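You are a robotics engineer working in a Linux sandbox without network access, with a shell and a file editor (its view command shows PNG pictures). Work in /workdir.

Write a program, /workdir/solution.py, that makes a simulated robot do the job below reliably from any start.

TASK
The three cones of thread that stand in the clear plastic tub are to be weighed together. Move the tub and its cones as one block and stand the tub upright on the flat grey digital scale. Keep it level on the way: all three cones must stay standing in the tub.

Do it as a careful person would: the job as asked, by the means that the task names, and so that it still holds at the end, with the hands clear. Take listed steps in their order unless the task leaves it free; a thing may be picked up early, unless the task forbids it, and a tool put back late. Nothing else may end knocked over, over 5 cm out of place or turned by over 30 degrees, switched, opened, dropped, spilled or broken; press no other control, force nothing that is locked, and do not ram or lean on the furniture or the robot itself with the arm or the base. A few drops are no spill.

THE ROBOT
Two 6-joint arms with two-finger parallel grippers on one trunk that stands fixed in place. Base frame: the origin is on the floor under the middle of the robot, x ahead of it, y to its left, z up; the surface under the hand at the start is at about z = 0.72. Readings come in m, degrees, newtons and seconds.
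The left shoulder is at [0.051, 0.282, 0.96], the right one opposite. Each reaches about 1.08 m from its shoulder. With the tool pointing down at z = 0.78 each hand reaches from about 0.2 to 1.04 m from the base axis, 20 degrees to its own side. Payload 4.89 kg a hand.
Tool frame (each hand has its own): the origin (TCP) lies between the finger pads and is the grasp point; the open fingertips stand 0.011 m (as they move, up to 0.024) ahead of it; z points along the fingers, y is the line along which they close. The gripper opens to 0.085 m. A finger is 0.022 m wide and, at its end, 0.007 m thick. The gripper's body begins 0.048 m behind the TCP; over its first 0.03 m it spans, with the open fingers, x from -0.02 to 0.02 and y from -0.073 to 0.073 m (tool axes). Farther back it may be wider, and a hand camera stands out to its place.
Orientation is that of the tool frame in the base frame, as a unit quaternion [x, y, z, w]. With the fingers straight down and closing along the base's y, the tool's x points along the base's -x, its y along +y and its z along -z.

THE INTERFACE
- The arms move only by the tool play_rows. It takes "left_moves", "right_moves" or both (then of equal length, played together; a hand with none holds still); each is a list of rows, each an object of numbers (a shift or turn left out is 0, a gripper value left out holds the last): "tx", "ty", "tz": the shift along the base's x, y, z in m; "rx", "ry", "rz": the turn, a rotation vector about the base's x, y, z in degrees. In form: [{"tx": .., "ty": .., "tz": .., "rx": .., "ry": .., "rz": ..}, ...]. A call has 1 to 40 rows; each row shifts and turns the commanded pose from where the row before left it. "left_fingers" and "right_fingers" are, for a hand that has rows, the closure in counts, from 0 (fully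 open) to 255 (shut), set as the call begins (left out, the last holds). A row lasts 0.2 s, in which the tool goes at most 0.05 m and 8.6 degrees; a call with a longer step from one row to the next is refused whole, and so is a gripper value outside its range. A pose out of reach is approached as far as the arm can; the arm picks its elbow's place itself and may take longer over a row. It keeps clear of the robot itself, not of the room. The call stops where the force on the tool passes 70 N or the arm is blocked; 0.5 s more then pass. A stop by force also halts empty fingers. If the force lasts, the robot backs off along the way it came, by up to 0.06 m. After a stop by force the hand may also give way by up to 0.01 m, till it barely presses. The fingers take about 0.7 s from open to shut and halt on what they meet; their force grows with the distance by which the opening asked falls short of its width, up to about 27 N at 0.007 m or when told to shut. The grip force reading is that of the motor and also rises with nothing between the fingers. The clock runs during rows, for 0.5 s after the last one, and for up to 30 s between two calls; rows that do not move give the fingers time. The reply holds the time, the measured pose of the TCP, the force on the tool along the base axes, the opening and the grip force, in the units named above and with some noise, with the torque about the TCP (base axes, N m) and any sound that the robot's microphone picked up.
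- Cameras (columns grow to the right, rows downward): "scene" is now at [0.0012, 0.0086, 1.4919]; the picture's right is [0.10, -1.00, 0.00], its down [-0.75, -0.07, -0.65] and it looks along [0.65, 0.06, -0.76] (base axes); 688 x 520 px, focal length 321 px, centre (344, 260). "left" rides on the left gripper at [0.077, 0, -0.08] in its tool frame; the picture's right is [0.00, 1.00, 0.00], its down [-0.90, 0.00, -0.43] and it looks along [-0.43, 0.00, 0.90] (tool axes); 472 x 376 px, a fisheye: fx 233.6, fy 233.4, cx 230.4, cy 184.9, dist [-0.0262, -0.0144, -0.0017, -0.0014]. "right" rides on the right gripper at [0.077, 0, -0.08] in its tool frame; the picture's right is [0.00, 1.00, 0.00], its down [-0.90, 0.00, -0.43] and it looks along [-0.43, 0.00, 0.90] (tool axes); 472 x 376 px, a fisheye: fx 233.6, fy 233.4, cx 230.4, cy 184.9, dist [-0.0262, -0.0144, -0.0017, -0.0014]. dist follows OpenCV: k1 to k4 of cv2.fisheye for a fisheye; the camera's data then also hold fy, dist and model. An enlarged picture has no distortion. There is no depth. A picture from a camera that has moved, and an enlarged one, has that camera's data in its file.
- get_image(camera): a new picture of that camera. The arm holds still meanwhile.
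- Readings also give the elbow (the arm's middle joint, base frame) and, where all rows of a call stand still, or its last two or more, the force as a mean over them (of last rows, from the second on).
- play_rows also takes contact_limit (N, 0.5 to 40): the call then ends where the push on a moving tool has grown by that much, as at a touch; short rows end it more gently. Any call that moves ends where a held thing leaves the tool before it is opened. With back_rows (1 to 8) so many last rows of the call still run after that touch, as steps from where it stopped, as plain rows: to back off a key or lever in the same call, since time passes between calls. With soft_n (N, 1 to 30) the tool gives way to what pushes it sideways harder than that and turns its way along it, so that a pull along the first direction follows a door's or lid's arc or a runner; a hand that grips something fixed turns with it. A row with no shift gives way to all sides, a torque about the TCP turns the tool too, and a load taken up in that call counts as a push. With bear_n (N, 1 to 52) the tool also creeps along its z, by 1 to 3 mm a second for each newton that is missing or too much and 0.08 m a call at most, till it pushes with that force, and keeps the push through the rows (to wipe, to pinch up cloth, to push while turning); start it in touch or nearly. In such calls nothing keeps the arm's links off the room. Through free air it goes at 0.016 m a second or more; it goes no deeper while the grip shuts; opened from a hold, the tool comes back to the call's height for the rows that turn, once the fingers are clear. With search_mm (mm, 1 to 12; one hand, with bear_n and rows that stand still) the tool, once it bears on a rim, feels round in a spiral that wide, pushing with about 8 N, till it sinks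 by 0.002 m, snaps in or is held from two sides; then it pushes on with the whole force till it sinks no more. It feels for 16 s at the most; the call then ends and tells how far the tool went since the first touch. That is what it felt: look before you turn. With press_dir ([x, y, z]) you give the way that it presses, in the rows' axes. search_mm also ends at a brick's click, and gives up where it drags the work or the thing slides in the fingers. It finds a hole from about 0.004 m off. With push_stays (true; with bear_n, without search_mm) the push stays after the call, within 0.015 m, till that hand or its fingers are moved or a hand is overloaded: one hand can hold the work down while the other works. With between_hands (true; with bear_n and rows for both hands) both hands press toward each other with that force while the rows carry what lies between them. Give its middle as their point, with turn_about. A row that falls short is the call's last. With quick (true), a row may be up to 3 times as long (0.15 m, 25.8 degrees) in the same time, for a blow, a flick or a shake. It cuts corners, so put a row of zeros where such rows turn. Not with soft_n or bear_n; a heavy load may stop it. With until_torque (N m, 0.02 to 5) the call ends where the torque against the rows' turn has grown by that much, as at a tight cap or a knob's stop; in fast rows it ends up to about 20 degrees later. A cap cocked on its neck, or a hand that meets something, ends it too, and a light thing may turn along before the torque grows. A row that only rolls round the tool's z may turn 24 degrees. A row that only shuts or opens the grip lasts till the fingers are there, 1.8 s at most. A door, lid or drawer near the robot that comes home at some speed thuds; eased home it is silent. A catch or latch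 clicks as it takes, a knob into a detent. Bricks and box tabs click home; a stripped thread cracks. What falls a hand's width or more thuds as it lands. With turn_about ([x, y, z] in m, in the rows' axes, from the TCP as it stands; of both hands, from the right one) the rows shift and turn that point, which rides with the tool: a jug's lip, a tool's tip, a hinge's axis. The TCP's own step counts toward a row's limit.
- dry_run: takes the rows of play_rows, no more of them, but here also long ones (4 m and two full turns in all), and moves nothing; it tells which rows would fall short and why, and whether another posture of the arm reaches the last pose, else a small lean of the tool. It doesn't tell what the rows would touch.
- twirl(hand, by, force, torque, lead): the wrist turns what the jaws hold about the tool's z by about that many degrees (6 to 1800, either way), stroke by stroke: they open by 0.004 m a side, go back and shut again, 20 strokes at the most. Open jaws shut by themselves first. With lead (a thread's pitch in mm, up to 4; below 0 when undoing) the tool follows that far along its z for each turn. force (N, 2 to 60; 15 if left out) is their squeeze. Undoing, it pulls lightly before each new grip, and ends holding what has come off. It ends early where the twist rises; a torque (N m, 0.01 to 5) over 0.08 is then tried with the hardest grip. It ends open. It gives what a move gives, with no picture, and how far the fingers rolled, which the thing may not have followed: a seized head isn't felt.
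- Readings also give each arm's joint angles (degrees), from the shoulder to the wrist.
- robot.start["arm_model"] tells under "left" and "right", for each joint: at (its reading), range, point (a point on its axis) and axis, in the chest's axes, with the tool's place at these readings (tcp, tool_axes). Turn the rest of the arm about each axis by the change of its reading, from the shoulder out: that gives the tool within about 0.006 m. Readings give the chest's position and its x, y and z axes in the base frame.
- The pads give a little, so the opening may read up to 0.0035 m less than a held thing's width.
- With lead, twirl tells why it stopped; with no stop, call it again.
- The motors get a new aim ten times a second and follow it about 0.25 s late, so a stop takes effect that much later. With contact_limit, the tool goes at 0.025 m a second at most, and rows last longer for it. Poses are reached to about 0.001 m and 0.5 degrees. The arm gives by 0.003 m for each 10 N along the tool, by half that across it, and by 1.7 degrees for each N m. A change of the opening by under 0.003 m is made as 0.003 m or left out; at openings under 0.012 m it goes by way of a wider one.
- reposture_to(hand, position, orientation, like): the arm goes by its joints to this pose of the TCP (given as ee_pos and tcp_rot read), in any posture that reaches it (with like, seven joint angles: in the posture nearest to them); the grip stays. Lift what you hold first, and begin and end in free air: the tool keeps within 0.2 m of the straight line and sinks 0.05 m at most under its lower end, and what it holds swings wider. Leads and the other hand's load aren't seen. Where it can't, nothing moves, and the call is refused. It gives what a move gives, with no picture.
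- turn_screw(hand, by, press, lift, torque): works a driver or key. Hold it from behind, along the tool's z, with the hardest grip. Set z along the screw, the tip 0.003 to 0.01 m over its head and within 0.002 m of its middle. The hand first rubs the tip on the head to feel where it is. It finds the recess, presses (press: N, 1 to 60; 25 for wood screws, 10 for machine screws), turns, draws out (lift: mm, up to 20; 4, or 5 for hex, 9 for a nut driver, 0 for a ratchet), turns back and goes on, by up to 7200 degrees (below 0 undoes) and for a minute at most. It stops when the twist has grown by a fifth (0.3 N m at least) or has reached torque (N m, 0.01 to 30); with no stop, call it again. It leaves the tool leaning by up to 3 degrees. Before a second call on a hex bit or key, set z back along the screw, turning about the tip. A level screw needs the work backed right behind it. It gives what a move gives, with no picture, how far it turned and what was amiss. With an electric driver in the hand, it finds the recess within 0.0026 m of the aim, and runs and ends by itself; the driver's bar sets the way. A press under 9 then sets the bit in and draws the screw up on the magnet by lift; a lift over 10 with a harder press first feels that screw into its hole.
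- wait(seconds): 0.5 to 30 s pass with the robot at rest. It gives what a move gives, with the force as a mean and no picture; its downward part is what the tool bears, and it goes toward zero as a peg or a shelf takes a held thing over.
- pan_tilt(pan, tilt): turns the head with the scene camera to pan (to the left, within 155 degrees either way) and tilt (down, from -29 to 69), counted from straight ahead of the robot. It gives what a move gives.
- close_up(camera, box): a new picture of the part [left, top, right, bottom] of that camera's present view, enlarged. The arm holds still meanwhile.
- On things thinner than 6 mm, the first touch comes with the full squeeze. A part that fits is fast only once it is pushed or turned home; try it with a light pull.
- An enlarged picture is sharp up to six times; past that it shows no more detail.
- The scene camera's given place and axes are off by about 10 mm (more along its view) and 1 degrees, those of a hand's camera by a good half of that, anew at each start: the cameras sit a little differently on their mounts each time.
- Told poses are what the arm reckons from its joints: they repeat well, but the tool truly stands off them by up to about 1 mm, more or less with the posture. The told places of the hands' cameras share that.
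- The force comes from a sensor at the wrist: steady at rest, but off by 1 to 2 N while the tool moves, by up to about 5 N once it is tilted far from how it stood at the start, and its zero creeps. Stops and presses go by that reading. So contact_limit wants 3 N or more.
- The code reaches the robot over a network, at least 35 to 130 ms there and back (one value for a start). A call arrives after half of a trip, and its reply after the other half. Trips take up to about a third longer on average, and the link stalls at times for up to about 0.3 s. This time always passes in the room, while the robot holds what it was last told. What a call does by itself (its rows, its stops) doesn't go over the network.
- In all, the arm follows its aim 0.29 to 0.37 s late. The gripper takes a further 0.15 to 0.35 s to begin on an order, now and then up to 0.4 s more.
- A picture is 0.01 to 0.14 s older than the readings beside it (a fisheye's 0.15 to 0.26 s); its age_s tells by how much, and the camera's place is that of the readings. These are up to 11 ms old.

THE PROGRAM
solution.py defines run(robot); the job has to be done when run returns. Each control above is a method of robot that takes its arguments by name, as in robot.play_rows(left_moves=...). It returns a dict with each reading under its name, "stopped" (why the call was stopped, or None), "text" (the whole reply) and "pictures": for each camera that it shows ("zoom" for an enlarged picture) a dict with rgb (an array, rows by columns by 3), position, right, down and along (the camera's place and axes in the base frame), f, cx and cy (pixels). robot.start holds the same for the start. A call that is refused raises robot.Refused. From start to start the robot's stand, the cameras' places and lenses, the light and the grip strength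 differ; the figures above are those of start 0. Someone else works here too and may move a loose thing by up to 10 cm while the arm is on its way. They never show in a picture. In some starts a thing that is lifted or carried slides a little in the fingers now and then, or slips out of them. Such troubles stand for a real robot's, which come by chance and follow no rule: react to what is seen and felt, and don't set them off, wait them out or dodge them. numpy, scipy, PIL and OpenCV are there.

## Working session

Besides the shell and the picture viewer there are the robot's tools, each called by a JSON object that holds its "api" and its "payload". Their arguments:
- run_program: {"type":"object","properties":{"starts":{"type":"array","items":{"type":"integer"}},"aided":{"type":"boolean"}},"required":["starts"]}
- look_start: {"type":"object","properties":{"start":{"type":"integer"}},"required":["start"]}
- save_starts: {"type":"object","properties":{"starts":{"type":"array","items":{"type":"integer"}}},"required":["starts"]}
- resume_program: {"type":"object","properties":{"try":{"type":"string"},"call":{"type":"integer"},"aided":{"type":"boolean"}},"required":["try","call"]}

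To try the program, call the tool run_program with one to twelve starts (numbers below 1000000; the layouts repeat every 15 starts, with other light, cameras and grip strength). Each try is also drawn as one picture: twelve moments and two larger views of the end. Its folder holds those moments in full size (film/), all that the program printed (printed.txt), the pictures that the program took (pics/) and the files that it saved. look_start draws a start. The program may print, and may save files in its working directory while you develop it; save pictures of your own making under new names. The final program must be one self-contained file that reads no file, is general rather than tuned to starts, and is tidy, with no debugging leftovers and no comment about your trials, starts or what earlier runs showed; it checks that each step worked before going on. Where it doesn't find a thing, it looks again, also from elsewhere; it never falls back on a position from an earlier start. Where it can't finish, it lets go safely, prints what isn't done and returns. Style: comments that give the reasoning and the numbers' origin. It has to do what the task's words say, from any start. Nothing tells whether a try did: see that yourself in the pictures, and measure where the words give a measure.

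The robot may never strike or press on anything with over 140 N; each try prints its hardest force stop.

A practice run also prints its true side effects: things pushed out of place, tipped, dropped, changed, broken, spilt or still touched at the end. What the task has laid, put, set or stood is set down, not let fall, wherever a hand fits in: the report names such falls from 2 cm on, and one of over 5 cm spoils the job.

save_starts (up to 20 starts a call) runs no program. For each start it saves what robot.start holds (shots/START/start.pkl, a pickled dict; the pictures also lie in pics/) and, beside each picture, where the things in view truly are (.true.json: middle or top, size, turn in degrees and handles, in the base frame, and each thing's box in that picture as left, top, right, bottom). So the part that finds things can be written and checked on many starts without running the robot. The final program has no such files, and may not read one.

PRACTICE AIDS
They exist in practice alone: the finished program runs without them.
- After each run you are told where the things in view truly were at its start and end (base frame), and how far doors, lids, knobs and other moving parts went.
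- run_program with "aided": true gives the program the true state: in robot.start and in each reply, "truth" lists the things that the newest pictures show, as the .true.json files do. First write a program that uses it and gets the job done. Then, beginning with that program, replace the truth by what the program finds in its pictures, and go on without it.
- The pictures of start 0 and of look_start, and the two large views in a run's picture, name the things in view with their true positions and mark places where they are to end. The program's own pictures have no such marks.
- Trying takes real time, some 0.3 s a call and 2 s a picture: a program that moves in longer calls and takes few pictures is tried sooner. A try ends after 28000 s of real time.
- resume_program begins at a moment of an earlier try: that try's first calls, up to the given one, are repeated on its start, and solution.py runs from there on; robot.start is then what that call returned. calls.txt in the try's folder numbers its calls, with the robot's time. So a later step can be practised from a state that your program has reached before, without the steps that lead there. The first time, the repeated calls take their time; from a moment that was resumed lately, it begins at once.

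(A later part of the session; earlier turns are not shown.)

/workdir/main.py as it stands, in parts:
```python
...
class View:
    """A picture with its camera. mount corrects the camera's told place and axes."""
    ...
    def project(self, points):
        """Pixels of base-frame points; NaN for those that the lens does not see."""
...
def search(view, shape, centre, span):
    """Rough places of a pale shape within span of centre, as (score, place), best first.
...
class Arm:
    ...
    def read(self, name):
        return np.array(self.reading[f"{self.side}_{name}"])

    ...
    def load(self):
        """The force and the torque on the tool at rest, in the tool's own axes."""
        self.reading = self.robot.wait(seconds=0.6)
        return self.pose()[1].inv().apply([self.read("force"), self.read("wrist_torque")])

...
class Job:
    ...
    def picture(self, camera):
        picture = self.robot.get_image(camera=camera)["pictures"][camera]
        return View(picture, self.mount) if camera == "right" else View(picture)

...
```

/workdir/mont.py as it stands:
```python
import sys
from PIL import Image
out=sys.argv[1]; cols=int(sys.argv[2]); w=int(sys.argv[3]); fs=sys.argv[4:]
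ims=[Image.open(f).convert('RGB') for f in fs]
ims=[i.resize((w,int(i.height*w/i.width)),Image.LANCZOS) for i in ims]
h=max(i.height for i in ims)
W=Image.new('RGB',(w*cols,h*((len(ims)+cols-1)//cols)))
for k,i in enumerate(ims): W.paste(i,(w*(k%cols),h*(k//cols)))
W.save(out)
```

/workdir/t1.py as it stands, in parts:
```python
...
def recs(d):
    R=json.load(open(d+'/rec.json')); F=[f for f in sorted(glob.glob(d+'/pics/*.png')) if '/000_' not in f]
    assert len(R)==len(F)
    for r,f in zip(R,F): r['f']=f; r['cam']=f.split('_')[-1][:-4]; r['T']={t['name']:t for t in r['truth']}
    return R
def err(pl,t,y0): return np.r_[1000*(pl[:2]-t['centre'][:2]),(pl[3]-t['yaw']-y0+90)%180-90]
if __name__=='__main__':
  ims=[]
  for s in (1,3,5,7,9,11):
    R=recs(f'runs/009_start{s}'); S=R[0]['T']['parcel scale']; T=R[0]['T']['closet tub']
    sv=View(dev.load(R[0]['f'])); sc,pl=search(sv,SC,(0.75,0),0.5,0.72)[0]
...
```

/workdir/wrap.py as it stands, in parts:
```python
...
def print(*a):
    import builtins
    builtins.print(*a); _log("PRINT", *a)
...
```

{"api": "run_program", "payload": {"starts": [1,3,11], "aided": true}}

```text
start 1: the program ran to its end; ended at 14 s after 25 calls; force stops 0; side effects: none; picture: runs/010_start1/film.png
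truly, at the start (base frame, m): closet tub middle [0.948, -0.113, 0.776], turned 45.0 degrees; parcel scale pan top [0.727, 0.19, 0.738], turned -45.0 degrees; parcel scale middle [0.714, 0.177, 0.729], turned -45.0 degrees; folded baby t-shirt middle [0.541, 0.527, 0.729], turned -44.0 degrees; rolled socks middle [0.771, 0.53, 0.75], turned -25.0 degrees; parcel scale tare button middle [0.692, 0.077, 0.739], slid to -0.0 (shut 0.0, open 0.002); cone of thread middle [0.898, -0.163, 0.766], turned -45.0 degrees; cash box key middle [0.962, 0.399, 0.752], turned to 90.0 degrees (shut 0.0, open 90.0); cone of thread middle [0.948, -0.113, 0.772], turned -45.0 degrees
truly, at the end (base frame, m): closet tub middle [0.948, -0.113, 0.776], turned 45.0 degrees; parcel scale pan top [0.727, 0.19, 0.738], turned -45.0 degrees; folded baby t-shirt middle [0.541, 0.527, 0.729], turned -44.0 degrees
truly, parts that move: parcel scale tare button slides from 0 (shut) to 2 (open) mm: -0 at the start, -0 to -0 on the way, -0 at the end; cash box key turns from 0 (shut) to 90 (open) degrees: 90 at the start, 90 to 90 on the way, 90 at the end
Not done, the tub is not known to stand on the scale: the scale was not found.

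start 3: the program ran to its end; ended at 160 s after 111 calls; force stops 0; side effects: none; picture: runs/010_start3/film.png
truly, at the start (base frame, m): closet tub middle [0.877, -0.184, 0.776], turned 45.0 degrees; parcel scale pan top [0.656, 0.119, 0.738], turned -45.0 degrees; parcel scale middle [0.643, 0.106, 0.729], turned -45.0 degrees; parcel scale tare button middle [0.622, 0.006, 0.739], slid to -0.0 (shut 0.0, open 0.002); cash box key middle [0.891, 0.329, 0.752], turned to 90.0 degrees (shut 0.0, open 90.0); rolled socks middle [0.7, 0.46, 0.75], turned -25.0 degrees; rubber stamp middle [0.94, 0.177, 0.759], turned -40.0 degrees; cone of thread middle [0.827, -0.233, 0.766], turned -45.0 degrees; cash box lid middle [0.953, 0.387, 0.796], turned to -0.0 degrees (shut 0.0, open 105.0); cone of thread middle [0.877, -0.184, 0.772], turned -45.0 degrees; folded baby t-shirt middle [0.47, 0.456, 0.729], turned -44.0 degrees; cash box middle [0.955, 0.389, 0.746], turned -45.0 degrees; battery desk lamp middle [0.785, 0.559, 0.948], turned -45.0 degrees; ink pad middle [1.035, 0.116, 0.728], turned -45.0 degrees
truly, at the end (base frame, m): closet tub middle [0.658, 0.118, 0.794], turned 135.0 degrees; parcel scale pan top [0.656, 0.119, 0.738], turned -45.0 degrees; folded baby t-shirt middle [0.47, 0.456, 0.729], turned -44.0 degrees; cone of thread middle [0.607, 0.166, 0.784], turned 45.0 degrees; rolled socks middle [0.7, 0.46, 0.75], turned -25.0 degrees; cone of thread middle [0.657, 0.117, 0.79], turned 45.0 degrees
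truly, parts that move: parcel scale tare button slides from 0 (shut) to 2 (open) mm: -0 at the start, -0 to -0 on the way, -0 at the end; cash box key turns from 0 (shut) to 90 (open) degrees: 90 at the start, 90 to 90 on the way, 90 at the end; cash box lid turns from 0 (shut) to 105 (open) degrees: -0 at the start, -0 to -0 on the way, -0 at the end; ink pad lid turns from 0 (shut) to 180 (open) degrees: 180 at the start, 180 to 180 on the way, 180 at the end
The tub has slid in the fingers; setting it down.
The tub stands on the scale; 3 of 3 cones are seen standing in it.

start 11: the program ran to its end; ended at 504 s after 332 calls; force stops 0; side effects: none; picture: runs/010_start11/film.png
truly, at the start (base frame, m): closet tub middle [0.912, -0.148, 0.776], turned 45.0 degrees; parcel scale pan top [0.692, 0.154, 0.738], turned -45.0 degrees; rolled socks middle [0.735, 0.495, 0.75], turned -25.0 degrees; parcel scale middle [0.679, 0.141, 0.729], turned -45.0 degrees; cash box key middle [0.926, 0.364, 0.752], turned to 90.0 degrees (shut 0.0, open 90.0); cash box lid middle [0.988, 0.422, 0.796], turned to -0.0 degrees (shut 0.0, open 105.0); folded baby t-shirt middle [0.506, 0.491, 0.729], turned -44.0 degrees; parcel scale tare button middle [0.657, 0.042, 0.739], slid to -0.0 (shut 0.0, open 0.002); cone of thread middle [0.863, -0.198, 0.766], turned -45.0 degrees; rubber stamp middle [0.976, 0.212, 0.759], turned -40.0 degrees; battery desk lamp middle [0.821, 0.594, 0.948], turned -45.0 degrees; cash box middle [0.99, 0.424, 0.746], turned -45.0 degrees; cone of thread middle [0.912, -0.148, 0.772], turned -45.0 degrees; battery desk lamp switch middle [0.905, 0.612, 0.742], slid to -0.0 (shut 0.0, open 0.002); iron heat dial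 middle [0.7, 0.714, 0.81], turned to 0.0 degrees (shut 0.0, open 270.0)
truly, at the end (base frame, m): closet tub middle [0.826, -0.023, 0.776], turned 143.0 degrees; parcel scale pan top [0.692, 0.154, 0.738], turned -45.0 degrees; folded baby t-shirt middle [0.506, 0.491, 0.729], turned -44.0 degrees
truly, parts that move: cash box key turns from 0 (shut) to 90 (open) degrees: 90 at the start, 90 to 90 on the way, 90 at the end; cash box lid turns from 0 (shut) to 105 (open) degrees: -0 at the start, -0 to -0 on the way, -0 at the end; parcel scale tare button slides from 0 (shut) to 2 (open) mm: -0 at the start, -0 to -0 on the way, -0 at the end; battery desk lamp switch slides from 0 (shut) to 2 (open) mm: -0 at the start, -0 to -0 on the way, -0 at the end; iron heat dial turns from 0 (shut) to 270 (open) degrees: 0 at the start, 0 to 0 on the way, 0 at the end; ink pad lid turns from 0 (shut) to 180 (open) degrees: 180 at the start, 180 to 180 on the way, 180 at the end
The tub has slid in the fingers; setting it down.
The tub has slid in the fingers; setting it down.
The tub has slid in the fingers; setting it down.
The tub has slid in the fingers; setting it down.
The tub has slid in the fingers; setting it down.
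The tub has slid in the fingers; setting it down.
The tub has slid in the fingers; setting it down.
The tub has slid in the fingers; setting it down.
The tub has slid in the fingers; setting it down.
Trying again: the right hand did not get where it was sent.
The tub has slid in the fingers; setting it down.
The tub has slid in the fingers; setting it down.
The tub has slid in the fingers; setting it down.
The tub has slid in the fingers; setting it down.
The tub has slid in the fingers; setting it down.
Not done, the tub is not known to stand on the scale: the tub would not stay in the grip.
```

```bash
cd /workdir && grep -v 'play' runs/010_start1/log.txt | cut -c1-200 | head -14; echo; sed -n '28,105p' runs/010_start11/log.txt | grep -v dry | cut -c1-170 | sed "s/{'contact_limit': /L/"
```

```text
3 get_image {'camera': 'scene'}
      truth closet tub [0.948, -0.113, 0.776] 45.0 0 [0.72, 0.832]
    search -> ((0.993, [ 0.72  0.17  0.72 48.  ]), (0.609, [ 1.09 -0.22  0.72 48.  ]))
4 dry right hand would fall short: row 1 (row 1: joint 3 at its end (1 is at the shoulder); short by 0.006
5 dry right hand would fall short: row 1 (row 1: joint 3 at its end (1 is at the shoulder); short by 0.16 
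6 dry right hand would fall short: row 1 (row 1: joint 3 at its end (1 is at the shoulder); short by 0.038
8 pan_tilt {'pan': 0, 'tilt': 45}
9 get_image {'camera': 'scene'}
      truth closet tub [0.948, -0.113, 0.776] 45.0 0 [0.72, 0.832]
    search -> ((0.991, [ 0.73  0.18  0.72 48.  ]), (0.605, [  0.96  -0.16   0.72 138.  ]))
10 dry right hand would fall short: row 1 (row 1: joint 3 at its end (1 is at the shoulder); short by 0.022
11 dry right hand would fall short: row 1 (row 1: joint 3 at its end (1 is at the shoulder); short by 0.043
12 dry right hand would fall short: row 1 (row 1: joint 3 at its end (1 is at the shoulder); short by 0.173
14 pan_tilt {'pan': -35, 'tilt': 45}

    find_button -> None
13 play 19.9 - [0.5508, -0.4002, 1.0505] [-0.3, -0.4, -0.3] [0.04, -0.02, 0.01] 0.0851 0.1 
14 get_image {'camera': 'scene'}
      truth closet tub [0.912, -0.148, 0.776] 45.0 0 [0.72, 0.832]
    search -> ((0.990, [ 0.6984  0.1325  0.72   42.    ]), (0.389, [ 0.5884  0.0425  0.72   42.    ]))
    fit -> ([ 0.6927  0.1341  0.72   44.7477], 0.786, [])
15 play 21.0 - [0.5509, -0.4, 1.0505] [-0.1, -0.4, -0.2] [0.05, 0.0, 0.02] 0.0851 0.1 
16 get_image {'camera': 'scene'}
      truth closet tub [0.912, -0.148, 0.776] 45.0 0 [0.72, 0.832]
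    search -> ((0.851, [ 0.93 -0.16  0.72 42.  ]), (0.582, [ 0.88 -0.22  0.72 42.  ]))
18 play 24.8 - [0.8505, -0.0707, 0.9537] [0.3, 0.1, 0.1] [-0.01, 0.03, 0.0] 0.0851 0.1 
19 get_image {'camera': 'right'}
      truth closet tub [0.912, -0.148, 0.776] 45.0 0 [0.72, 0.832]
      truth parcel scale [0.679, 0.141, 0.729] -45.0 0 [0.72, 0.738]
    search -> ((0.733, [ 0.91 -0.14  0.72 48.  ]), (0.317, [ 1.02 -0.25  0.72 42.  ]))
    fit -> ([ 0.9129 -0.1448  0.72   45.9511], 0.875, [])
21 play 25.8 - [0.8272, -0.0618, 0.954] [0.2, 0.1, 0.7] [0.01, 0.06, 0.0] 0.0851 0.1 
22 get_image {'camera': 'right'}
      truth closet tub [0.912, -0.148, 0.776] 45.0 0 [0.72, 0.832]
      truth parcel scale [0.679, 0.141, 0.729] -45.0 0 [0.72, 0.738]
    search -> ((0.773, [ 0.9129 -0.1448  0.72   48.    ]), (0.396, [ 1.0329 -0.1148  0.72   12.    ]))
    fit -> ([ 0.9115 -0.1464  0.72   45.3876], 0.893, [])
24 play 27.9 - [0.8272, -0.0617, 0.9537] [-0.1, 0.4, 0.6] [-0.03, 0.02, 0.01] 0.0518 0.0 {'right_fingers': 100}
25 play 29.2 - [0.8358, -0.0711, 0.8851] [0.3, 0.4, 0.6] [-0.05, 0.07, 0.0] 0.0525 0.0 
26 get_image {'camera': 'right'}
      truth closet tub [0.912, -0.148, 0.776] 45.0 0 [0.72, 0.832]
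      truth parcel scale [0.679, 0.141, 0.729] -45.0 0 [0.72, 0.738]
    fit -> ([ 0.9094 -0.1484  0.72   45.8993], 0.696, [])
27 wait 30.4 - [0.8357, -0.0711, 0.885] [0.0, 0.2, 0.5] [-0.03, 0.02, 0.02] 0.0518 0.1 
28 play 34.7 - [0.8464, -0.0814, 0.7982] [0.2, -0.2, 0.8] [0.05, 0.04, 0.01] 0.0518 0.1 L4}
29 play 37.0 STOP [0.8482, -0.0833, 0.7859] [-0.2, 0.4, 1.2] [-0.05, -0.01, 0.01] 0.0518 0.0 L3}
30 play 38.9 - [0.8483, -0.0835, 0.7862] [0.5, -0.8, 1.4] [-0.03, -0.28, -0.02] 0.0122 18.3 {'right_fingers': 255}
31 play 40.2 - [0.848, -0.083, 0.7974] [-0.2, 0.3, -4.6] [0.31, 0.31, 0.0] 0.0122 18.3 
32 wait 41.3 - [0.8479, -0.0832, 0.7979] [0.1, 0.2, -4.3] [0.35, 0.4, 0.0] 0.0122 18.6 
    feel -> (0.000, True)
33 play 43.6 - [0.8277, -0.1133, 0.7982] [0.1, 0.9, -4.1] [0.08, 0.46, 0.0] 0.0131 18.5 L4}
34 wait 44.8 - [0.8278, -0.1137, 0.7985] [0.0, 0.2, -4.1] [0.15, 0.37, -0.01] 0.0131 18.1 
    feel -> (3.000, True)
PRINT The tub has slid in the fingers; setting it down.
35 play 46.8 STOP [0.8283, -0.1136, 0.7868] [-0.5, 0.5, -1.2] [0.01, -0.03, 0.01] 0.0115 19.0 L8}
36 play 48.5 - [0.8286, -0.1138, 0.7869] [-0.4, 0.5, 0.8] [-0.06, -0.02, -0.01] 0.0195 0.0 {'right_fingers': 196}
37 play 49.6 STOP [0.8284, -0.1137, 0.786] [-0.3, 0.6, 1.6] [-0.07, 0.02, -0.01] 0.0195 0.0 L3}
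38 play 51.3 - [0.8284, -0.1137, 0.786] [-0.3, 0.4, 1.0] [-0.04, -0.01, 0.0] 0.0515 0.0 {'right_fingers': 100}
39 play 56.2 - [0.8116, -0.1077, 0.8847] [0.0, 0.1, 0.6] [-0.01, 0.01, -0.01] 0.0515 0.2 L3}
41 play 57.5 - [0.8006, -0.1032, 0.9537] [-0.3, 0.7, -0.1] [-0.1, -0.02, -0.02] 0.0515 0.0 
42 get_image {'camera': 'right'}
      truth closet tub [0.912, -0.147, 0.776] 69.0 0 [0.72, 0.832]
      truth parcel scale [0.679, 0.141, 0.729] -45.0 0 [0.72, 0.738]
    search -> ((0.796, [ 0.9115 -0.1364  0.72   66.    ]), (0.527, [ 1.0315 -0.1264  0.72   30.    ]))
    fit -> ([ 0.9105 -0.1447  0.72   69.0335], 0.875, [])
44 play 59.0 - [0.8007, -0.1031, 0.9535] [-0.3, 0.6, 0.2] [-0.09, -0.03, -0.01] 0.0515 0.1 {'right_fingers': 100}
45 play 60.0 - [0.8101, -0.107, 0.885] [0.0, 0.4, 0.2] [-0.04, 0.02, -0.02] 0.0515 0.1 
46 get_image {'camera': 'right'}
      truth closet tub [0.912, -0.147, 0.776] 69.0 0 [0.72, 0.832]
      truth parcel scale [0.679, 0.141, 0.729] -45.0 0 [0.72, 0.738]
    fit -> ([ 0.9109 -0.1461  0.72   69.0034], 0.589, [])
47 wait 61.2 - [0.8102, -0.1069, 0.8848] [0.8, 0.3, 0.7] [-0.02, 0.14, -0.03] 0.0515 0.1 
48 play 65.5 - [0.825, -0.1126, 0.7986] [-0.1, 1.1, -0.1] [-0.16, 0.0, -0.01] 0.0515 0.0 L4}
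49 play 67.9 STOP [0.8272, -0.1125, 0.7857] [-0.2, 0.2, 1.0] [-0.04, -0.01, -0.01] 0.0515 0.0 L3}
50 play 70.0 - [0.8275, -0.1127, 0.7861] [0.7, -1.1, 1.2] [-0.1, -0.26, -0.12] 0.0122 18.3 {'right_fingers': 255}
51 play 71.8 - [0.8269, -0.1128, 0.798] [-0.3, 0.7, -4.3] [0.1, 0.44, -0.03] 0.0122 18.1 
52 wait 73.0 - [0.8268, -0.1129, 0.798] [-0.2, 0.8, -4.7] [0.09, 0.44, -0.04] 0.0122 18.3 
    feel -> (0.000, False)
PRINT The tub has slid in the fingers; setting it down.
53 play 75.0 STOP [0.8272, -0.1129, 0.7865] [-0.3, 1.0, -0.7] [-0.16, 0.03, -0.01] 0.0115 18.0 L8}
54 play 76.7 - [0.8273, -0.1128, 0.7867] [-0.4, 0.3, 0.6] [-0.03, -0.03, 0.01] 0.0195 0.1 {'right_fingers': 196}
55 play 77.8 STOP [0.8272, -0.1128, 0.786] [-0.6, 0.1, 1.4] [-0.02, -0.03, 0.0] 0.0195 0.1 L3}
56 play 79.7 - [0.8272, -0.1128, 0.7861] [-0.1, 0.3, 0.7] [-0.04, 0.02, 0.0] 0.0515 0.2 {'right_fingers': 100}
57 play 84.6 - [0.8109, -0.1067, 0.8848] [0.3, 0.7, 0.2] [-0.11, 0.06, -0.02] 0.0515 0.0 L3}
59 play 85.9 - [0.7994, -0.1027, 0.9536] [0.5, 0.9, -0.1] [-0.12, 0.07, -0.04] 0.0515 0.0 
60 get_image {'camera': 'right'}
      truth closet tub [0.912, -0.146, 0.776] 69.0 0 [0.72, 0.832]
```

```bash
cd /workdir && for s in 11 3; do echo == $s; grep -B2 -E 'feel|!!' runs/010_start$s/log.txt | grep -vE '^--|find_b|fit|truth' | awk '/wait/{w=$0;next} /feel/{print w, $3,$4;next} /!!/{print} ' | cut -c1-150; done; grep -B7 -A8 'did not get' runs/010_start11/log.txt | cut -c1-170
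```

```text
== 11
32 wait 41.3 - [0.8479, -0.0832, 0.7979] [0.1, 0.2, -4.3] [0.35, 0.4, 0.0] 0.0122 18.6  (0.000, True)
34 wait 44.8 - [0.8278, -0.1137, 0.7985] [0.0, 0.2, -4.1] [0.15, 0.37, -0.01] 0.0131 18.1  (3.000, True)
52 wait 73.0 - [0.8268, -0.1129, 0.798] [-0.2, 0.8, -4.7] [0.09, 0.44, -0.04] 0.0122 18.3  (0.000, False)
70 wait 100.6 - [0.8267, -0.1141, 0.7973] [-0.1, 0.0, -4.5] [0.13, 0.4, -0.01] 0.0122 18.2  (0.000, True)
72 wait 104.0 - [0.8204, -0.1486, 0.7984] [0.1, 0.6, -4.1] [-0.06, 0.41, -0.04] 0.0128 18.0  (1.000, True)
74 wait 107.5 - [0.8296, -0.1831, 0.7981] [0.0, 0.5, -2.8] [-0.14, 0.23, -0.1] 0.0128 18.4  (1.000, False)
92 wait 134.9 - [0.8301, -0.1827, 0.7959] [-0.2, 0.4, -5.4] [-0.27, 0.4, -0.03] 0.0122 18.2  (0.000, True)
94 wait 138.1 - [0.8481, -0.2078, 0.7981] [-0.6, 0.6, -3.9] [-0.28, 0.17, -0.05] 0.0128 17.9  (1.000, False)
112 wait 166.2 - [0.851, -0.2076, 0.7965] [-0.8, 0.7, -5.1] [-0.45, 0.22, -0.05] 0.0122 18.3  (0.000, True)
114 wait 168.2 - [0.8496, -0.2066, 0.7968] [-0.1, 0.6, -5.2] [-0.43, 0.31, -0.03] 0.0122 18.1  (0.000, True)
116 wait 171.8 - [0.8338, -0.1644, 0.7982] [-0.3, 0.4, -5.7] [-0.38, 0.25, -0.02] 0.0122 18.3  (0.000, True)
118 wait 175.6 - [0.8192, -0.1228, 0.7981] [0.1, 0.7, -5.5] [-0.42, 0.33, -0.01] 0.0122 18.2  (0.000, True)
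121 wait 179.4 - [0.8043, -0.0816, 0.7981] [-0.6, 0.5, -5.6] [-0.39, 0.24, -0.04] 0.0125 18.1  (0.000, True)
124 wait 182.3 - [0.8044, -0.0813, 0.8197] [-0.5, -0.2, -5.4] [-0.3, 0.26, -0.01] 0.0128 18.0  (1.000, True)
127 wait 185.1 - [0.7898, -0.0675, 0.8196] [-0.2, 0.8, -4.7] [-0.45, 0.3, -0.02] 0.0131 18.0  (2.000, True)
145 wait 214.4 - [0.79, -0.0682, 0.8017] [-0.4, 0.4, -5.4] [-0.41, 0.27, -0.02] 0.0125 18.7  (1.000, True)
148 wait 217.2 - [0.7896, -0.0684, 0.8196] [-0.3, 0.5, -5.5] [-0.4, 0.27, -0.02] 0.0131 18.2  (3.000, True)
166 wait 246.3 - [0.7891, -0.07, 0.8015] [-0.5, 0.5, -5.4] [-0.44, 0.22, -0.04] 0.0125 18.7  (0.000, True)
169 wait 249.1 - [0.7894, -0.0704, 0.8196] [-1.0, 1.0, -5.3] [-0.49, 0.16, -0.04] 0.0131 17.7  (2.000, True)
187 wait 278.0 - [0.7886, -0.074, 0.8015] [-0.4, 0.3, -5.5] [-0.42, 0.22, -0.03] 0.0122 18.5  (0.000, True)
190 wait 280.8 - [0.7892, -0.0737, 0.82] [-0.9, 0.3, -5.4] [-0.41, 0.17, -0.05] 0.0131 18.5  (2.000, True)
208 wait 310.0 - [0.7865, -0.0771, 0.8016] [-0.5, 0.8, -5.4] [-0.5, 0.2, -0.04] 0.0122 18.1  (0.000, True)
211 wait 312.8 - [0.7874, -0.0768, 0.8194] [0.2, 0.3, -5.1] [-0.42, 0.3, -0.03] 0.0131 18.0  (2.000, True)
239 wait 355.6 - [0.7815, -0.0762, 0.8019] [-0.4, 0.7, -5.2] [-0.49, 0.23, -0.04] 0.0125 18.3  (1.000, True)
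242 wait 358.4 - [0.7813, -0.0757, 0.8189] [-0.5, 0.9, -5.6] [-0.48, 0.21, -0.05] 0.0131 18.9  (3.000, True)
260 wait 388.1 - [0.7777, -0.0788, 0.801] [-0.4, 0.6, -5.3] [-0.47, 0.24, -0.05] 0.0122 18.3  (0.000, True)
263 wait 390.8 - [0.778, -0.0783, 0.819] [-0.2, 0.3, -5.3] [-0.41, 0.24, -0.03] 0.0131 18.1  (3.000, True)
281 wait 420.3 - [0.7747, -0.0819, 0.8008] [-0.5, 0.3, -5.4] [-0.42, 0.22, -0.03] 0.0125 17.3  (0.000, True)
284 wait 423.1 - [0.7754, -0.0824, 0.819] [-0.5, 0.2, -5.3] [-0.39, 0.22, -0.03] 0.0131 17.9  (2.000, True)
302 wait 452.1 - [0.7699, -0.087, 0.8007] [0.0, 0.4, -5.7] [-0.41, 0.29, -0.01] 0.0122 18.8  (0.000, True)
305 wait 454.8 - [0.7699, -0.0875, 0.8187] [-0.2, 0.6, -6.0] [-0.41, 0.23, -0.02] 0.0131 18.4  (2.000, True)
323 wait 484.2 - [0.7671, -0.0925, 0.8003] [-0.1, 0.3, -5.5] [-0.41, 0.27, -0.02] 0.0122 18.1  (0.000, True)
326 wait 487.0 - [0.7674, -0.0922, 0.8181] [-0.4, 0.1, -5.7] [-0.35, 0.22, -0.04] 0.0131 17.9  (2.000, True)
== 3
32 wait 42.7 - [0.811, -0.1177, 0.7979] [-0.8, -0.5, -5.8] [0.42, 0.21, 0.03] 0.0116 20.3  (0.000, True)
34 wait 46.3 - [0.7907, -0.1474, 0.7977] [0.3, 0.2, -5.1] [0.16, 0.47, 0.01] 0.0116 20.0  (0.000, True)
36 wait 50.1 - [0.785, -0.1833, 0.7973] [0.5, 0.7, -4.7] [-0.1, 0.57, -0.03] 0.012 20.5  (0.000, True)
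38 wait 53.7 - [0.7925, -0.2182, 0.7974] [1.0, 0.4, -4.5] [-0.25, 0.59, 0.0] 0.012 20.2  (0.000, True)
40 wait 57.0 - [0.8109, -0.2452, 0.7976] [1.1, 0.9, -3.8] [-0.49, 0.49, 0.01] 0.012 20.5  (0.000, True)
42 wait 60.4 - [0.8015, -0.2174, 0.7981] [1.9, 1.3, 3.0] [-0.12, 0.33, 0.02] 0.0116 20.3  (0.000, False)
60 wait 90.0 - [0.8002, -0.2163, 0.7981] [1.3, 0.7, -4.5] [-0.43, 0.53, -0.02] 0.0116 20.1  (0.000, True)
62 wait 92.1 - [0.8002, -0.2163, 0.7981] [1.4, 0.5, -4.5] [-0.41, 0.56, -0.02] 0.0116 20.5  (0.000, True)
64 wait 95.8 - [0.7851, -0.1741, 0.7974] [0.7, 0.6, -4.5] [-0.41, 0.42, 0.0] 0.0116 20.3  (0.000, True)
67 wait 99.8 - [0.77, -0.1317, 0.7974] [1.9, -0.1, -3.9] [-0.33, 0.62, 0.04] 0.0116 20.3  (0.000, True)
70 wait 102.5 - [0.7646, -0.1179, 0.797] [0.7, 0.9, -4.6] [-0.46, 0.41, -0.02] 0.0116 20.3  (0.000, True)
73 wait 105.6 - [0.7646, -0.1184, 0.8191] [1.2, 1.1, -4.2] [-0.5, 0.5, -0.01] 0.0116 20.2  (0.000, True)
76 wait 108.5 - [0.751, -0.1046, 0.8198] [1.4, 0.5, -4.2] [-0.41, 0.55, 0.03] 0.012 20.1  (0.000, True)
79 wait 111.5 - [0.7374, -0.0902, 0.82] [1.4, 0.3, -3.8] [-0.4, 0.52, 0.01] 0.012 20.2  (0.000, True)
82 wait 114.4 - [0.7228, -0.0762, 0.8189] [0.8, 0.0, -4.3] [-0.33, 0.45, 0.02] 0.012 21.0  (0.000, True)
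84 wait 117.1 - [0.7091, -0.0622, 0.8196] [1.3, 0.5, -4.0] [-0.4, 0.52, 0.01] 0.012 20.2  (0.000, True)
86 wait 119.9 - [0.6947, -0.0484, 0.8194] [1.0, 0.9, -4.4] [-0.45, 0.47, 0.0] 0.012 20.4  (0.000, True)
88 wait 122.6 - [0.6811, -0.0344, 0.8196] [0.8, 0.0, -4.1] [-0.35, 0.45, 0.01] 0.012 19.7  (0.000, True)
90 wait 125.4 - [0.6666, -0.0205, 0.819] [0.9, 1.0, -3.6] [-0.5, 0.47, -0.01] 0.012 20.3  (0.000, True)
92 wait 128.2 - [0.6528, -0.0065, 0.8197] [1.1, 0.6, -3.6] [-0.43, 0.5, 0.0] 0.012 21.0  (0.000, True)
94 wait 130.9 - [0.6392, 0.0078, 0.8199] [1.8, 0.3, -3.5] [-0.41, 0.61, 0.03] 0.012 20.5  (0.000, True)
96 wait 133.7 - [0.6248, 0.0217, 0.8195] [0.9, 0.5, -3.3] [-0.41, 0.47, 0.0] 0.012 20.1  (0.000, True)
98 wait 136.4 - [0.6105, 0.0359, 0.8192] [1.0, 0.6, -4.2] [-0.44, 0.48, 0.02] 0.012 20.6  (0.000, True)
100 wait 139.4 - [0.5966, 0.0495, 0.8197] [1.5, 0.0, -3.9] [-0.34, 0.56, 0.03] 0.012 20.2  (0.000, True)
102 wait 141.7 - [0.5932, 0.0529, 0.8191] [1.4, 0.4, -4.4] [-0.39, 0.53, 0.02] 0.012 20.4  (0.000, True)
222 play 329.4 - [0.7735, -0.0944, 0.8843] [-0.1, 0.1, 0.3] [-0.01, -0.04, -0.01] 0.0515 0.0 
223 get_image {'camera': 'right'}
      truth closet tub [0.843, -0.005, 0.776] 139.0 0 [0.72, 0.832]
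      truth parcel scale [0.679, 0.141, 0.729] -45.0 0 [0.72, 0.738]
    fit -> ([  0.8408  -0.0053   0.72   139.9264], 0.643, [])
224 wait 330.6 - [0.7736, -0.0946, 0.8843] [-0.7, 0.1, 0.1] [-0.01, -0.12, -0.02] 0.0515 0.0 
225 play 334.9 - [0.7827, -0.0841, 0.7979] [-0.5, 0.1, -0.5] [-0.02, -0.12, 0.0] 0.0515 0.0 {'contact_limit': 4}
PRINT Trying again: the right hand did not get where it was sent.
226 play 339.2 - [0.7737, -0.0948, 0.8838] [-0.4, 0.4, 0.8] [-0.06, -0.06, -0.01] 0.0515 0.2 {'contact_limit': 3}
227 dry every row is in reach
228 play 340.3 - [0.7635, -0.0973, 0.9524] [-0.9, 0.4, 0.1] [-0.08, -0.15, -0.03] 0.0515 0.1 
229 get_image {'camera': 'right'}
      truth closet tub [0.843, -0.005, 0.776] 139.0 0 [0.72, 0.832]
      truth parcel scale [0.679, 0.141, 0.729] -45.0 0 [0.72, 0.738]
    search -> ((0.695, [  0.8309  -0.0059   0.72   138.    ]), (0.444, [  0.8709   0.0741   0.72   102.    ]))
    fit -> ([  0.8408  -0.006    0.72   139.9101], 0.857, [])
```

```bash
cd /workdir && grep -E '^(3[7-9]|4[0-9]|5[0-1]) |truth closet' runs/010_start3/log.txt | cut -c1-170 | tail -24; python mont.py /tmp/a.png 3 640 runs/010_start3/film/*0[4-6]*.png 2>&1 | tail -1; ls runs/010_start3/film
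```

```text
37 play 52.5 - [0.7928, -0.218, 0.7977] [0.4, 0.7, -4.7] [-0.29, 0.5, -0.02] 0.012 20.7 {'contact_limit': 4}
38 wait 53.7 - [0.7925, -0.2182, 0.7974] [1.0, 0.4, -4.5] [-0.25, 0.59, 0.0] 0.012 20.2 
39 play 55.8 - [0.811, -0.245, 0.7976] [1.2, 0.2, -4.6] [-0.38, 0.51, 0.03] 0.012 20.4 {'contact_limit': 4}
40 wait 57.0 - [0.8109, -0.2452, 0.7976] [1.1, 0.9, -3.8] [-0.49, 0.49, 0.01] 0.012 20.5 
41 play 59.2 STOP [0.8015, -0.2171, 0.7982] [1.1, 1.3, 1.9] [-0.09, 0.14, -0.01] 0.0132 0.5 {'contact_limit': 4}
42 wait 60.4 - [0.8015, -0.2174, 0.7981] [1.9, 1.3, 3.0] [-0.12, 0.33, 0.02] 0.0116 20.3 
43 play 61.7 STOP [0.8015, -0.2174, 0.7981] [0.6, 1.1, 2.2] [-0.28, -0.14, -0.09] 0.0116 19.9 {'contact_limit': 8}
44 play 63.3 - [0.8015, -0.2174, 0.7981] [0.7, 0.7, 1.0] [-0.11, 0.1, 0.0] 0.0196 0.0 {'right_fingers': 196}
45 play 65.6 STOP [0.8014, -0.2177, 0.7854] [1.1, 0.4, 2.7] [-0.07, 0.13, 0.0] 0.0196 0.0 {'contact_limit': 3}
46 play 67.5 - [0.8014, -0.2177, 0.7854] [0.7, 0.5, 2.1] [-0.09, 0.1, 0.01] 0.0516 0.2 {'right_fingers': 100}
47 play 72.5 - [0.7893, -0.2293, 0.8838] [0.9, 0.5, 0.6] [-0.09, 0.11, -0.01] 0.0516 0.1 {'contact_limit': 3}
48 dry every row is in reach
49 play 73.9 - [0.7812, -0.2383, 0.9531] [0.5, 0.4, 1.1] [-0.05, 0.08, -0.01] 0.0516 0.1 
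50 get_image {'camera': 'right'}
      truth closet tub [0.865, -0.151, 0.776] 135.0 0 [0.72, 0.832]
51 dry every row is in reach
      truth closet tub [0.865, -0.151, 0.776] 135.0 0 [0.72, 0.832]
      truth closet tub [0.848, -0.11, 0.787] 135.0 0 [0.73, 0.844]
      truth closet tub [0.833, -0.068, 0.787] 135.0 0 [0.73, 0.844]
      truth closet tub [0.828, -0.054, 0.786] 135.0 0 [0.729, 0.843]
      truth closet tub [0.828, -0.054, 0.808] 135.0 0 [0.751, 0.865]
      truth closet tub [0.814, -0.041, 0.809] 135.0 1 [0.752, 0.866]
      truth closet tub [0.801, -0.026, 0.809] 135.0 1 [0.752, 0.866]
      truth closet tub [0.658, 0.118, 0.794] 135.0 0 [0.738, 0.85]
00_0s.png
01_17s.png
02_22s.png
03_42s.png
04_62s.png
05_78s.png
06_90s.png
07_100s.png
08_109s.png
09_125s.png
10_141s.png
11_160s.png
```

View /workdir/runs/010_start3/film.png

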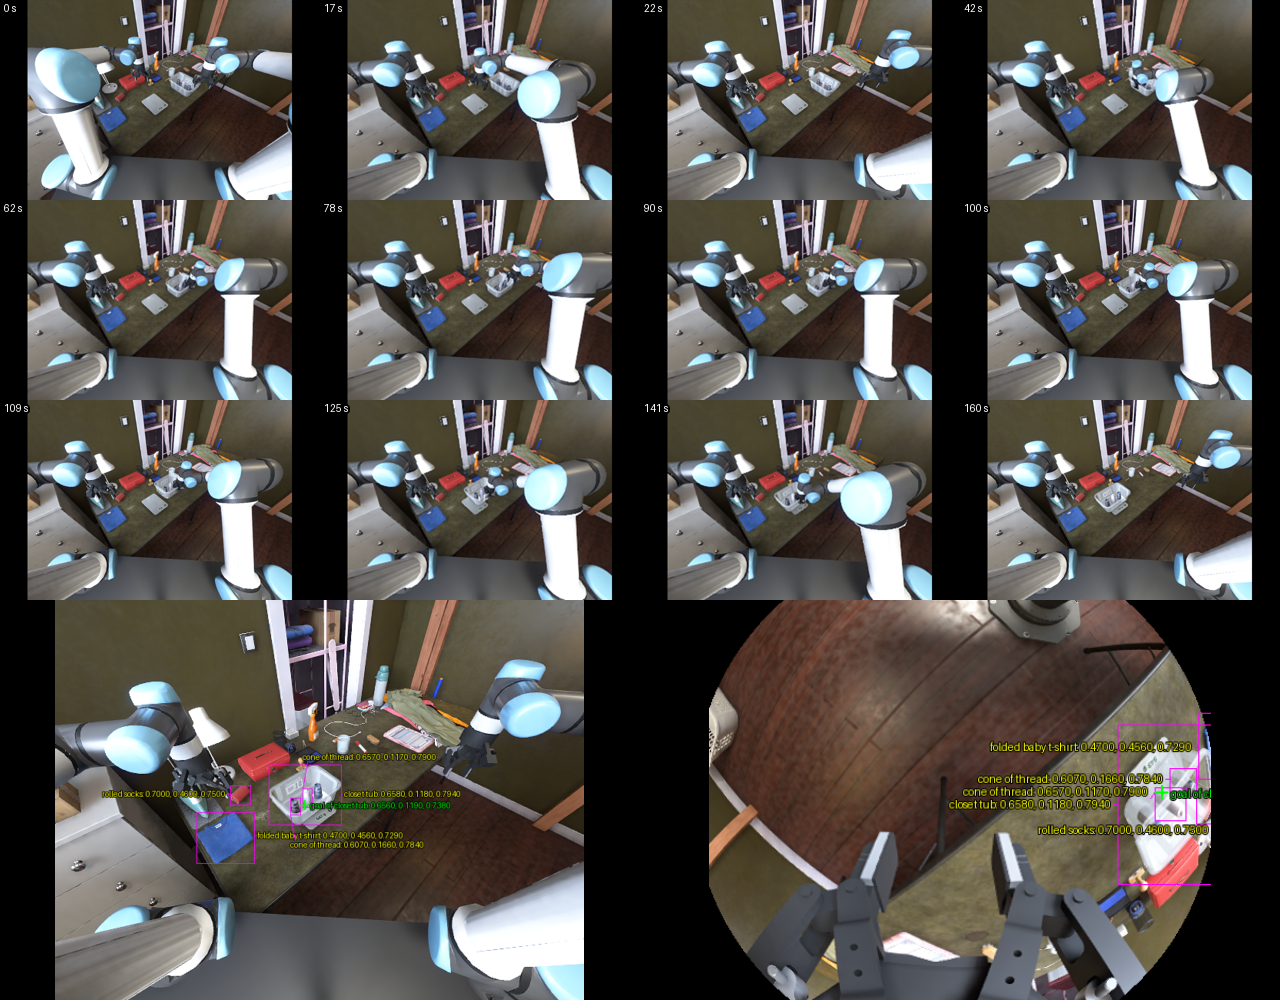

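```bash
cd /workdir && awk '/wait/{w=$0} /truth closet/{ if (w!="") print w, $8,$9,$10; w=""}' runs/010_start11/log.txt | grep -v '0.051' | cut -c1-160 | head -12; python - <<'E'
import json,glob,re
import numpy as np
for s in range(12):
    L=open(f'runs/007_start{s}/printed.txt').read().split('\n'); o=[]
    for a,b in zip(L,L[1:]):
        if a.startswith('shut'): o.append('shut %s/%s'%tuple(a.split()[-2:]))
        if a.startswith(('lift','carry')) and 'tub' in b:
            z=float(re.findall(r'\[([^\]]*)\]',a)[0].split(',')[2]); t=re.search(r'tilt (\d+) \[([\d.]+), ([\d.]+)',b)
            o.append('%s t%s %+.0f %+.0f'%(a.split()[-2][3:],t[1],1000*(float(t[2])-(z-0.07)),1000*(float(t[3])-(z+0.042))))
    print(s,' | '.join(o))
E
```

```text
34 wait 44.8 - [0.8278, -0.1137, 0.7985] [0.0, 0.2, -4.1] [0.15, 0.37, -0.01] 0.0131 18.1  0 [0.72, 0.832]
52 wait 73.0 - [0.8268, -0.1129, 0.798] [-0.2, 0.8, -4.7] [0.09, 0.44, -0.04] 0.0122 18.3  0 [0.72, 0.832]
74 wait 107.5 - [0.8296, -0.1831, 0.7981] [0.0, 0.5, -2.8] [-0.14, 0.23, -0.1] 0.0128 18.4  0 [0.72, 0.832]
94 wait 138.1 - [0.8481, -0.2078, 0.7981] [-0.6, 0.6, -3.9] [-0.28, 0.17, -0.05] 0.0128 17.9  0 [0.72, 0.832]
118 wait 175.6 - [0.8192, -0.1228, 0.7981] [0.1, 0.7, -5.5] [-0.42, 0.33, -0.01] 0.0122 18.2  3 [0.721, 0.844]
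121 wait 179.4 - [0.8043, -0.0816, 0.7981] [-0.6, 0.5, -5.6] [-0.39, 0.24, -0.04] 0.0125 18.1  3 [0.72, 0.844]
124 wait 182.3 - [0.8044, -0.0813, 0.8197] [-0.5, -0.2, -5.4] [-0.3, 0.26, -0.01] 0.0128 18.0  6 [0.733, 0.866]
127 wait 185.1 - [0.7898, -0.0675, 0.8196] [-0.2, 0.8, -4.7] [-0.45, 0.3, -0.02] 0.0131 18.0  0 [0.72, 0.832]
145 wait 214.4 - [0.79, -0.0682, 0.8017] [-0.4, 0.4, -5.4] [-0.41, 0.27, -0.02] 0.0125 18.7  2 [0.728, 0.848]
148 wait 217.2 - [0.7896, -0.0684, 0.8196] [-0.3, 0.5, -5.5] [-0.4, 0.27, -0.02] 0.0131 18.2  0 [0.72, 0.832]
166 wait 246.3 - [0.7891, -0.07, 0.8015] [-0.5, 0.5, -5.4] [-0.44, 0.22, -0.04] 0.0125 18.7  1 [0.73, 0.847]
169 wait 249.1 - [0.7894, -0.0704, 0.8196] [-1.0, 1.0, -5.3] [-0.49, 0.16, -0.04] 0.0131 17.7  0 [0.72, 0.832]
0 shut 0.012/23.5 | 116 t1 -0 +4 | 116 t1 -0 +4 | 116 t1 -0 +3 | 12 t1 +0 +3 | 12 t1 -0 +4
1 shut 0.0121/32.1 | 115 t2 -1 +7 | 115 t2 -0 +6 | 115 t2 +0 +6 | 115 t2 +1 +7 | 124 t0 -2 +1
2 shut 0.012/21.1 | 117 t1 +0 +3 | 117 t1 -0 +4 | 117 t1 -0 +3 | 117 t1 +1 +4 | 12 t1 +0 +3
3 shut 0.012/20.1 | 12 t0 +0 +1 | 132 t6 -25 -0 | 132 t6 -26 -1 | 128 t4 -19 -1 | 128 t4 -20 -2
4 shut 0.012/29.1 | 116 t1 -2 +3 | 116 t1 -1 +4 | 116 t1 -1 +4 | 116 t1 -1 +4 | 128 t3 -13 +0
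5 shut 0.012/30.0 | 14 t5 -38 -18 | 144 t6 -38 -17 | 144 t5 -36 -16 | 144 t5 -40 -14 | 14 t5 -41 -9
6 shut 0.012/18.2 | 135 t6 -20 +0 | 135 t5 -20 +1 | 135 t5 -20 +0 | 135 t5 -20 +1 | 135 t5 -19 +1
7 shut 0.012/20.7 | 148 t7 -39 -16 | 144 t5 -37 -17 | 144 t5 -38 -15 | 148 t5 -39 -10 | 164 t11 -42 +11
8 shut 0.0119/22.8 | 116 t1 +0 +5 | 116 t1 -1 +5 | 116 t1 +0 +4 | 116 t1 +0 +5 | 116 t1 +1 +5
9 shut 0.0119/41.0 | 116 t2 -1 +7 | 116 t2 -0 +7 | 116 t2 -1 +6 | 116 t2 -1 +5 | 116 t2 -1 +6
10 shut 0.0122/35.3 | 115 t2 -0 +6 | 115 t2 -1 +6 | 115 t1 -0 +6 | 115 t2 -1 +5 | 115 t1 -0 +5
11 shut 0.0122/18.5 | 134 t6 -21 -0 | 134 t5 -20 +0 | 134 t6 -20 -0 | 134 t5 -20 -0 | 134 t5 -20 -0
```

```bash
cd /workdir && cat > t2.py <<'E'
import sys,json,glob,numpy as np,cv2,dev
from main import *
from t1 import recs
def unwrap(v,R,phis=np.arange(-62,35,0.25),psis=np.arange(12,-50,-0.5)):
    P,S=np.meshgrid(np.radians(phis),np.radians(psis))
    d=np.dstack([np.sin(S),np.cos(S)*np.sin(P),np.cos(S)*np.cos(P)])
    uv=np.nan_to_num(v.project(v.eye+d@R.as_matrix().T),nan=-5).astype(np.float32)-.5
    return cv2.remap(v.picture['rgb'],uv[...,0],uv[...,1],cv2.INTER_LINEAR)
if __name__=='__main__':
  cols=[]
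  for s in (3,5,9,11):
    col=[]
    for r in recs(f'runs/009_start{s}'):
        if r['cam']=='right' and r['tag'] in('shut','lift','carry','rise','enter','down'):
            im=unwrap(View(dev.load(r['f'])),Rotation.from_quat(r['st']['right_tcp_rot'])); t=r['T']['closet tub']
            cv2.putText(im,'%s t%d %s'%(r['tag'],t['tilt'],r['st']['right_opening']),(250,14),0,.4,(0,255,255))
            col.append(im)
    cols.append(np.vstack(col))
  cv2.imwrite('/tmp/a.png',cv2.resize(np.hstack(cols)[...,::-1],None,fx=1.2,fy=1.2))
E
python t2.py
```

```text
(no output)
```

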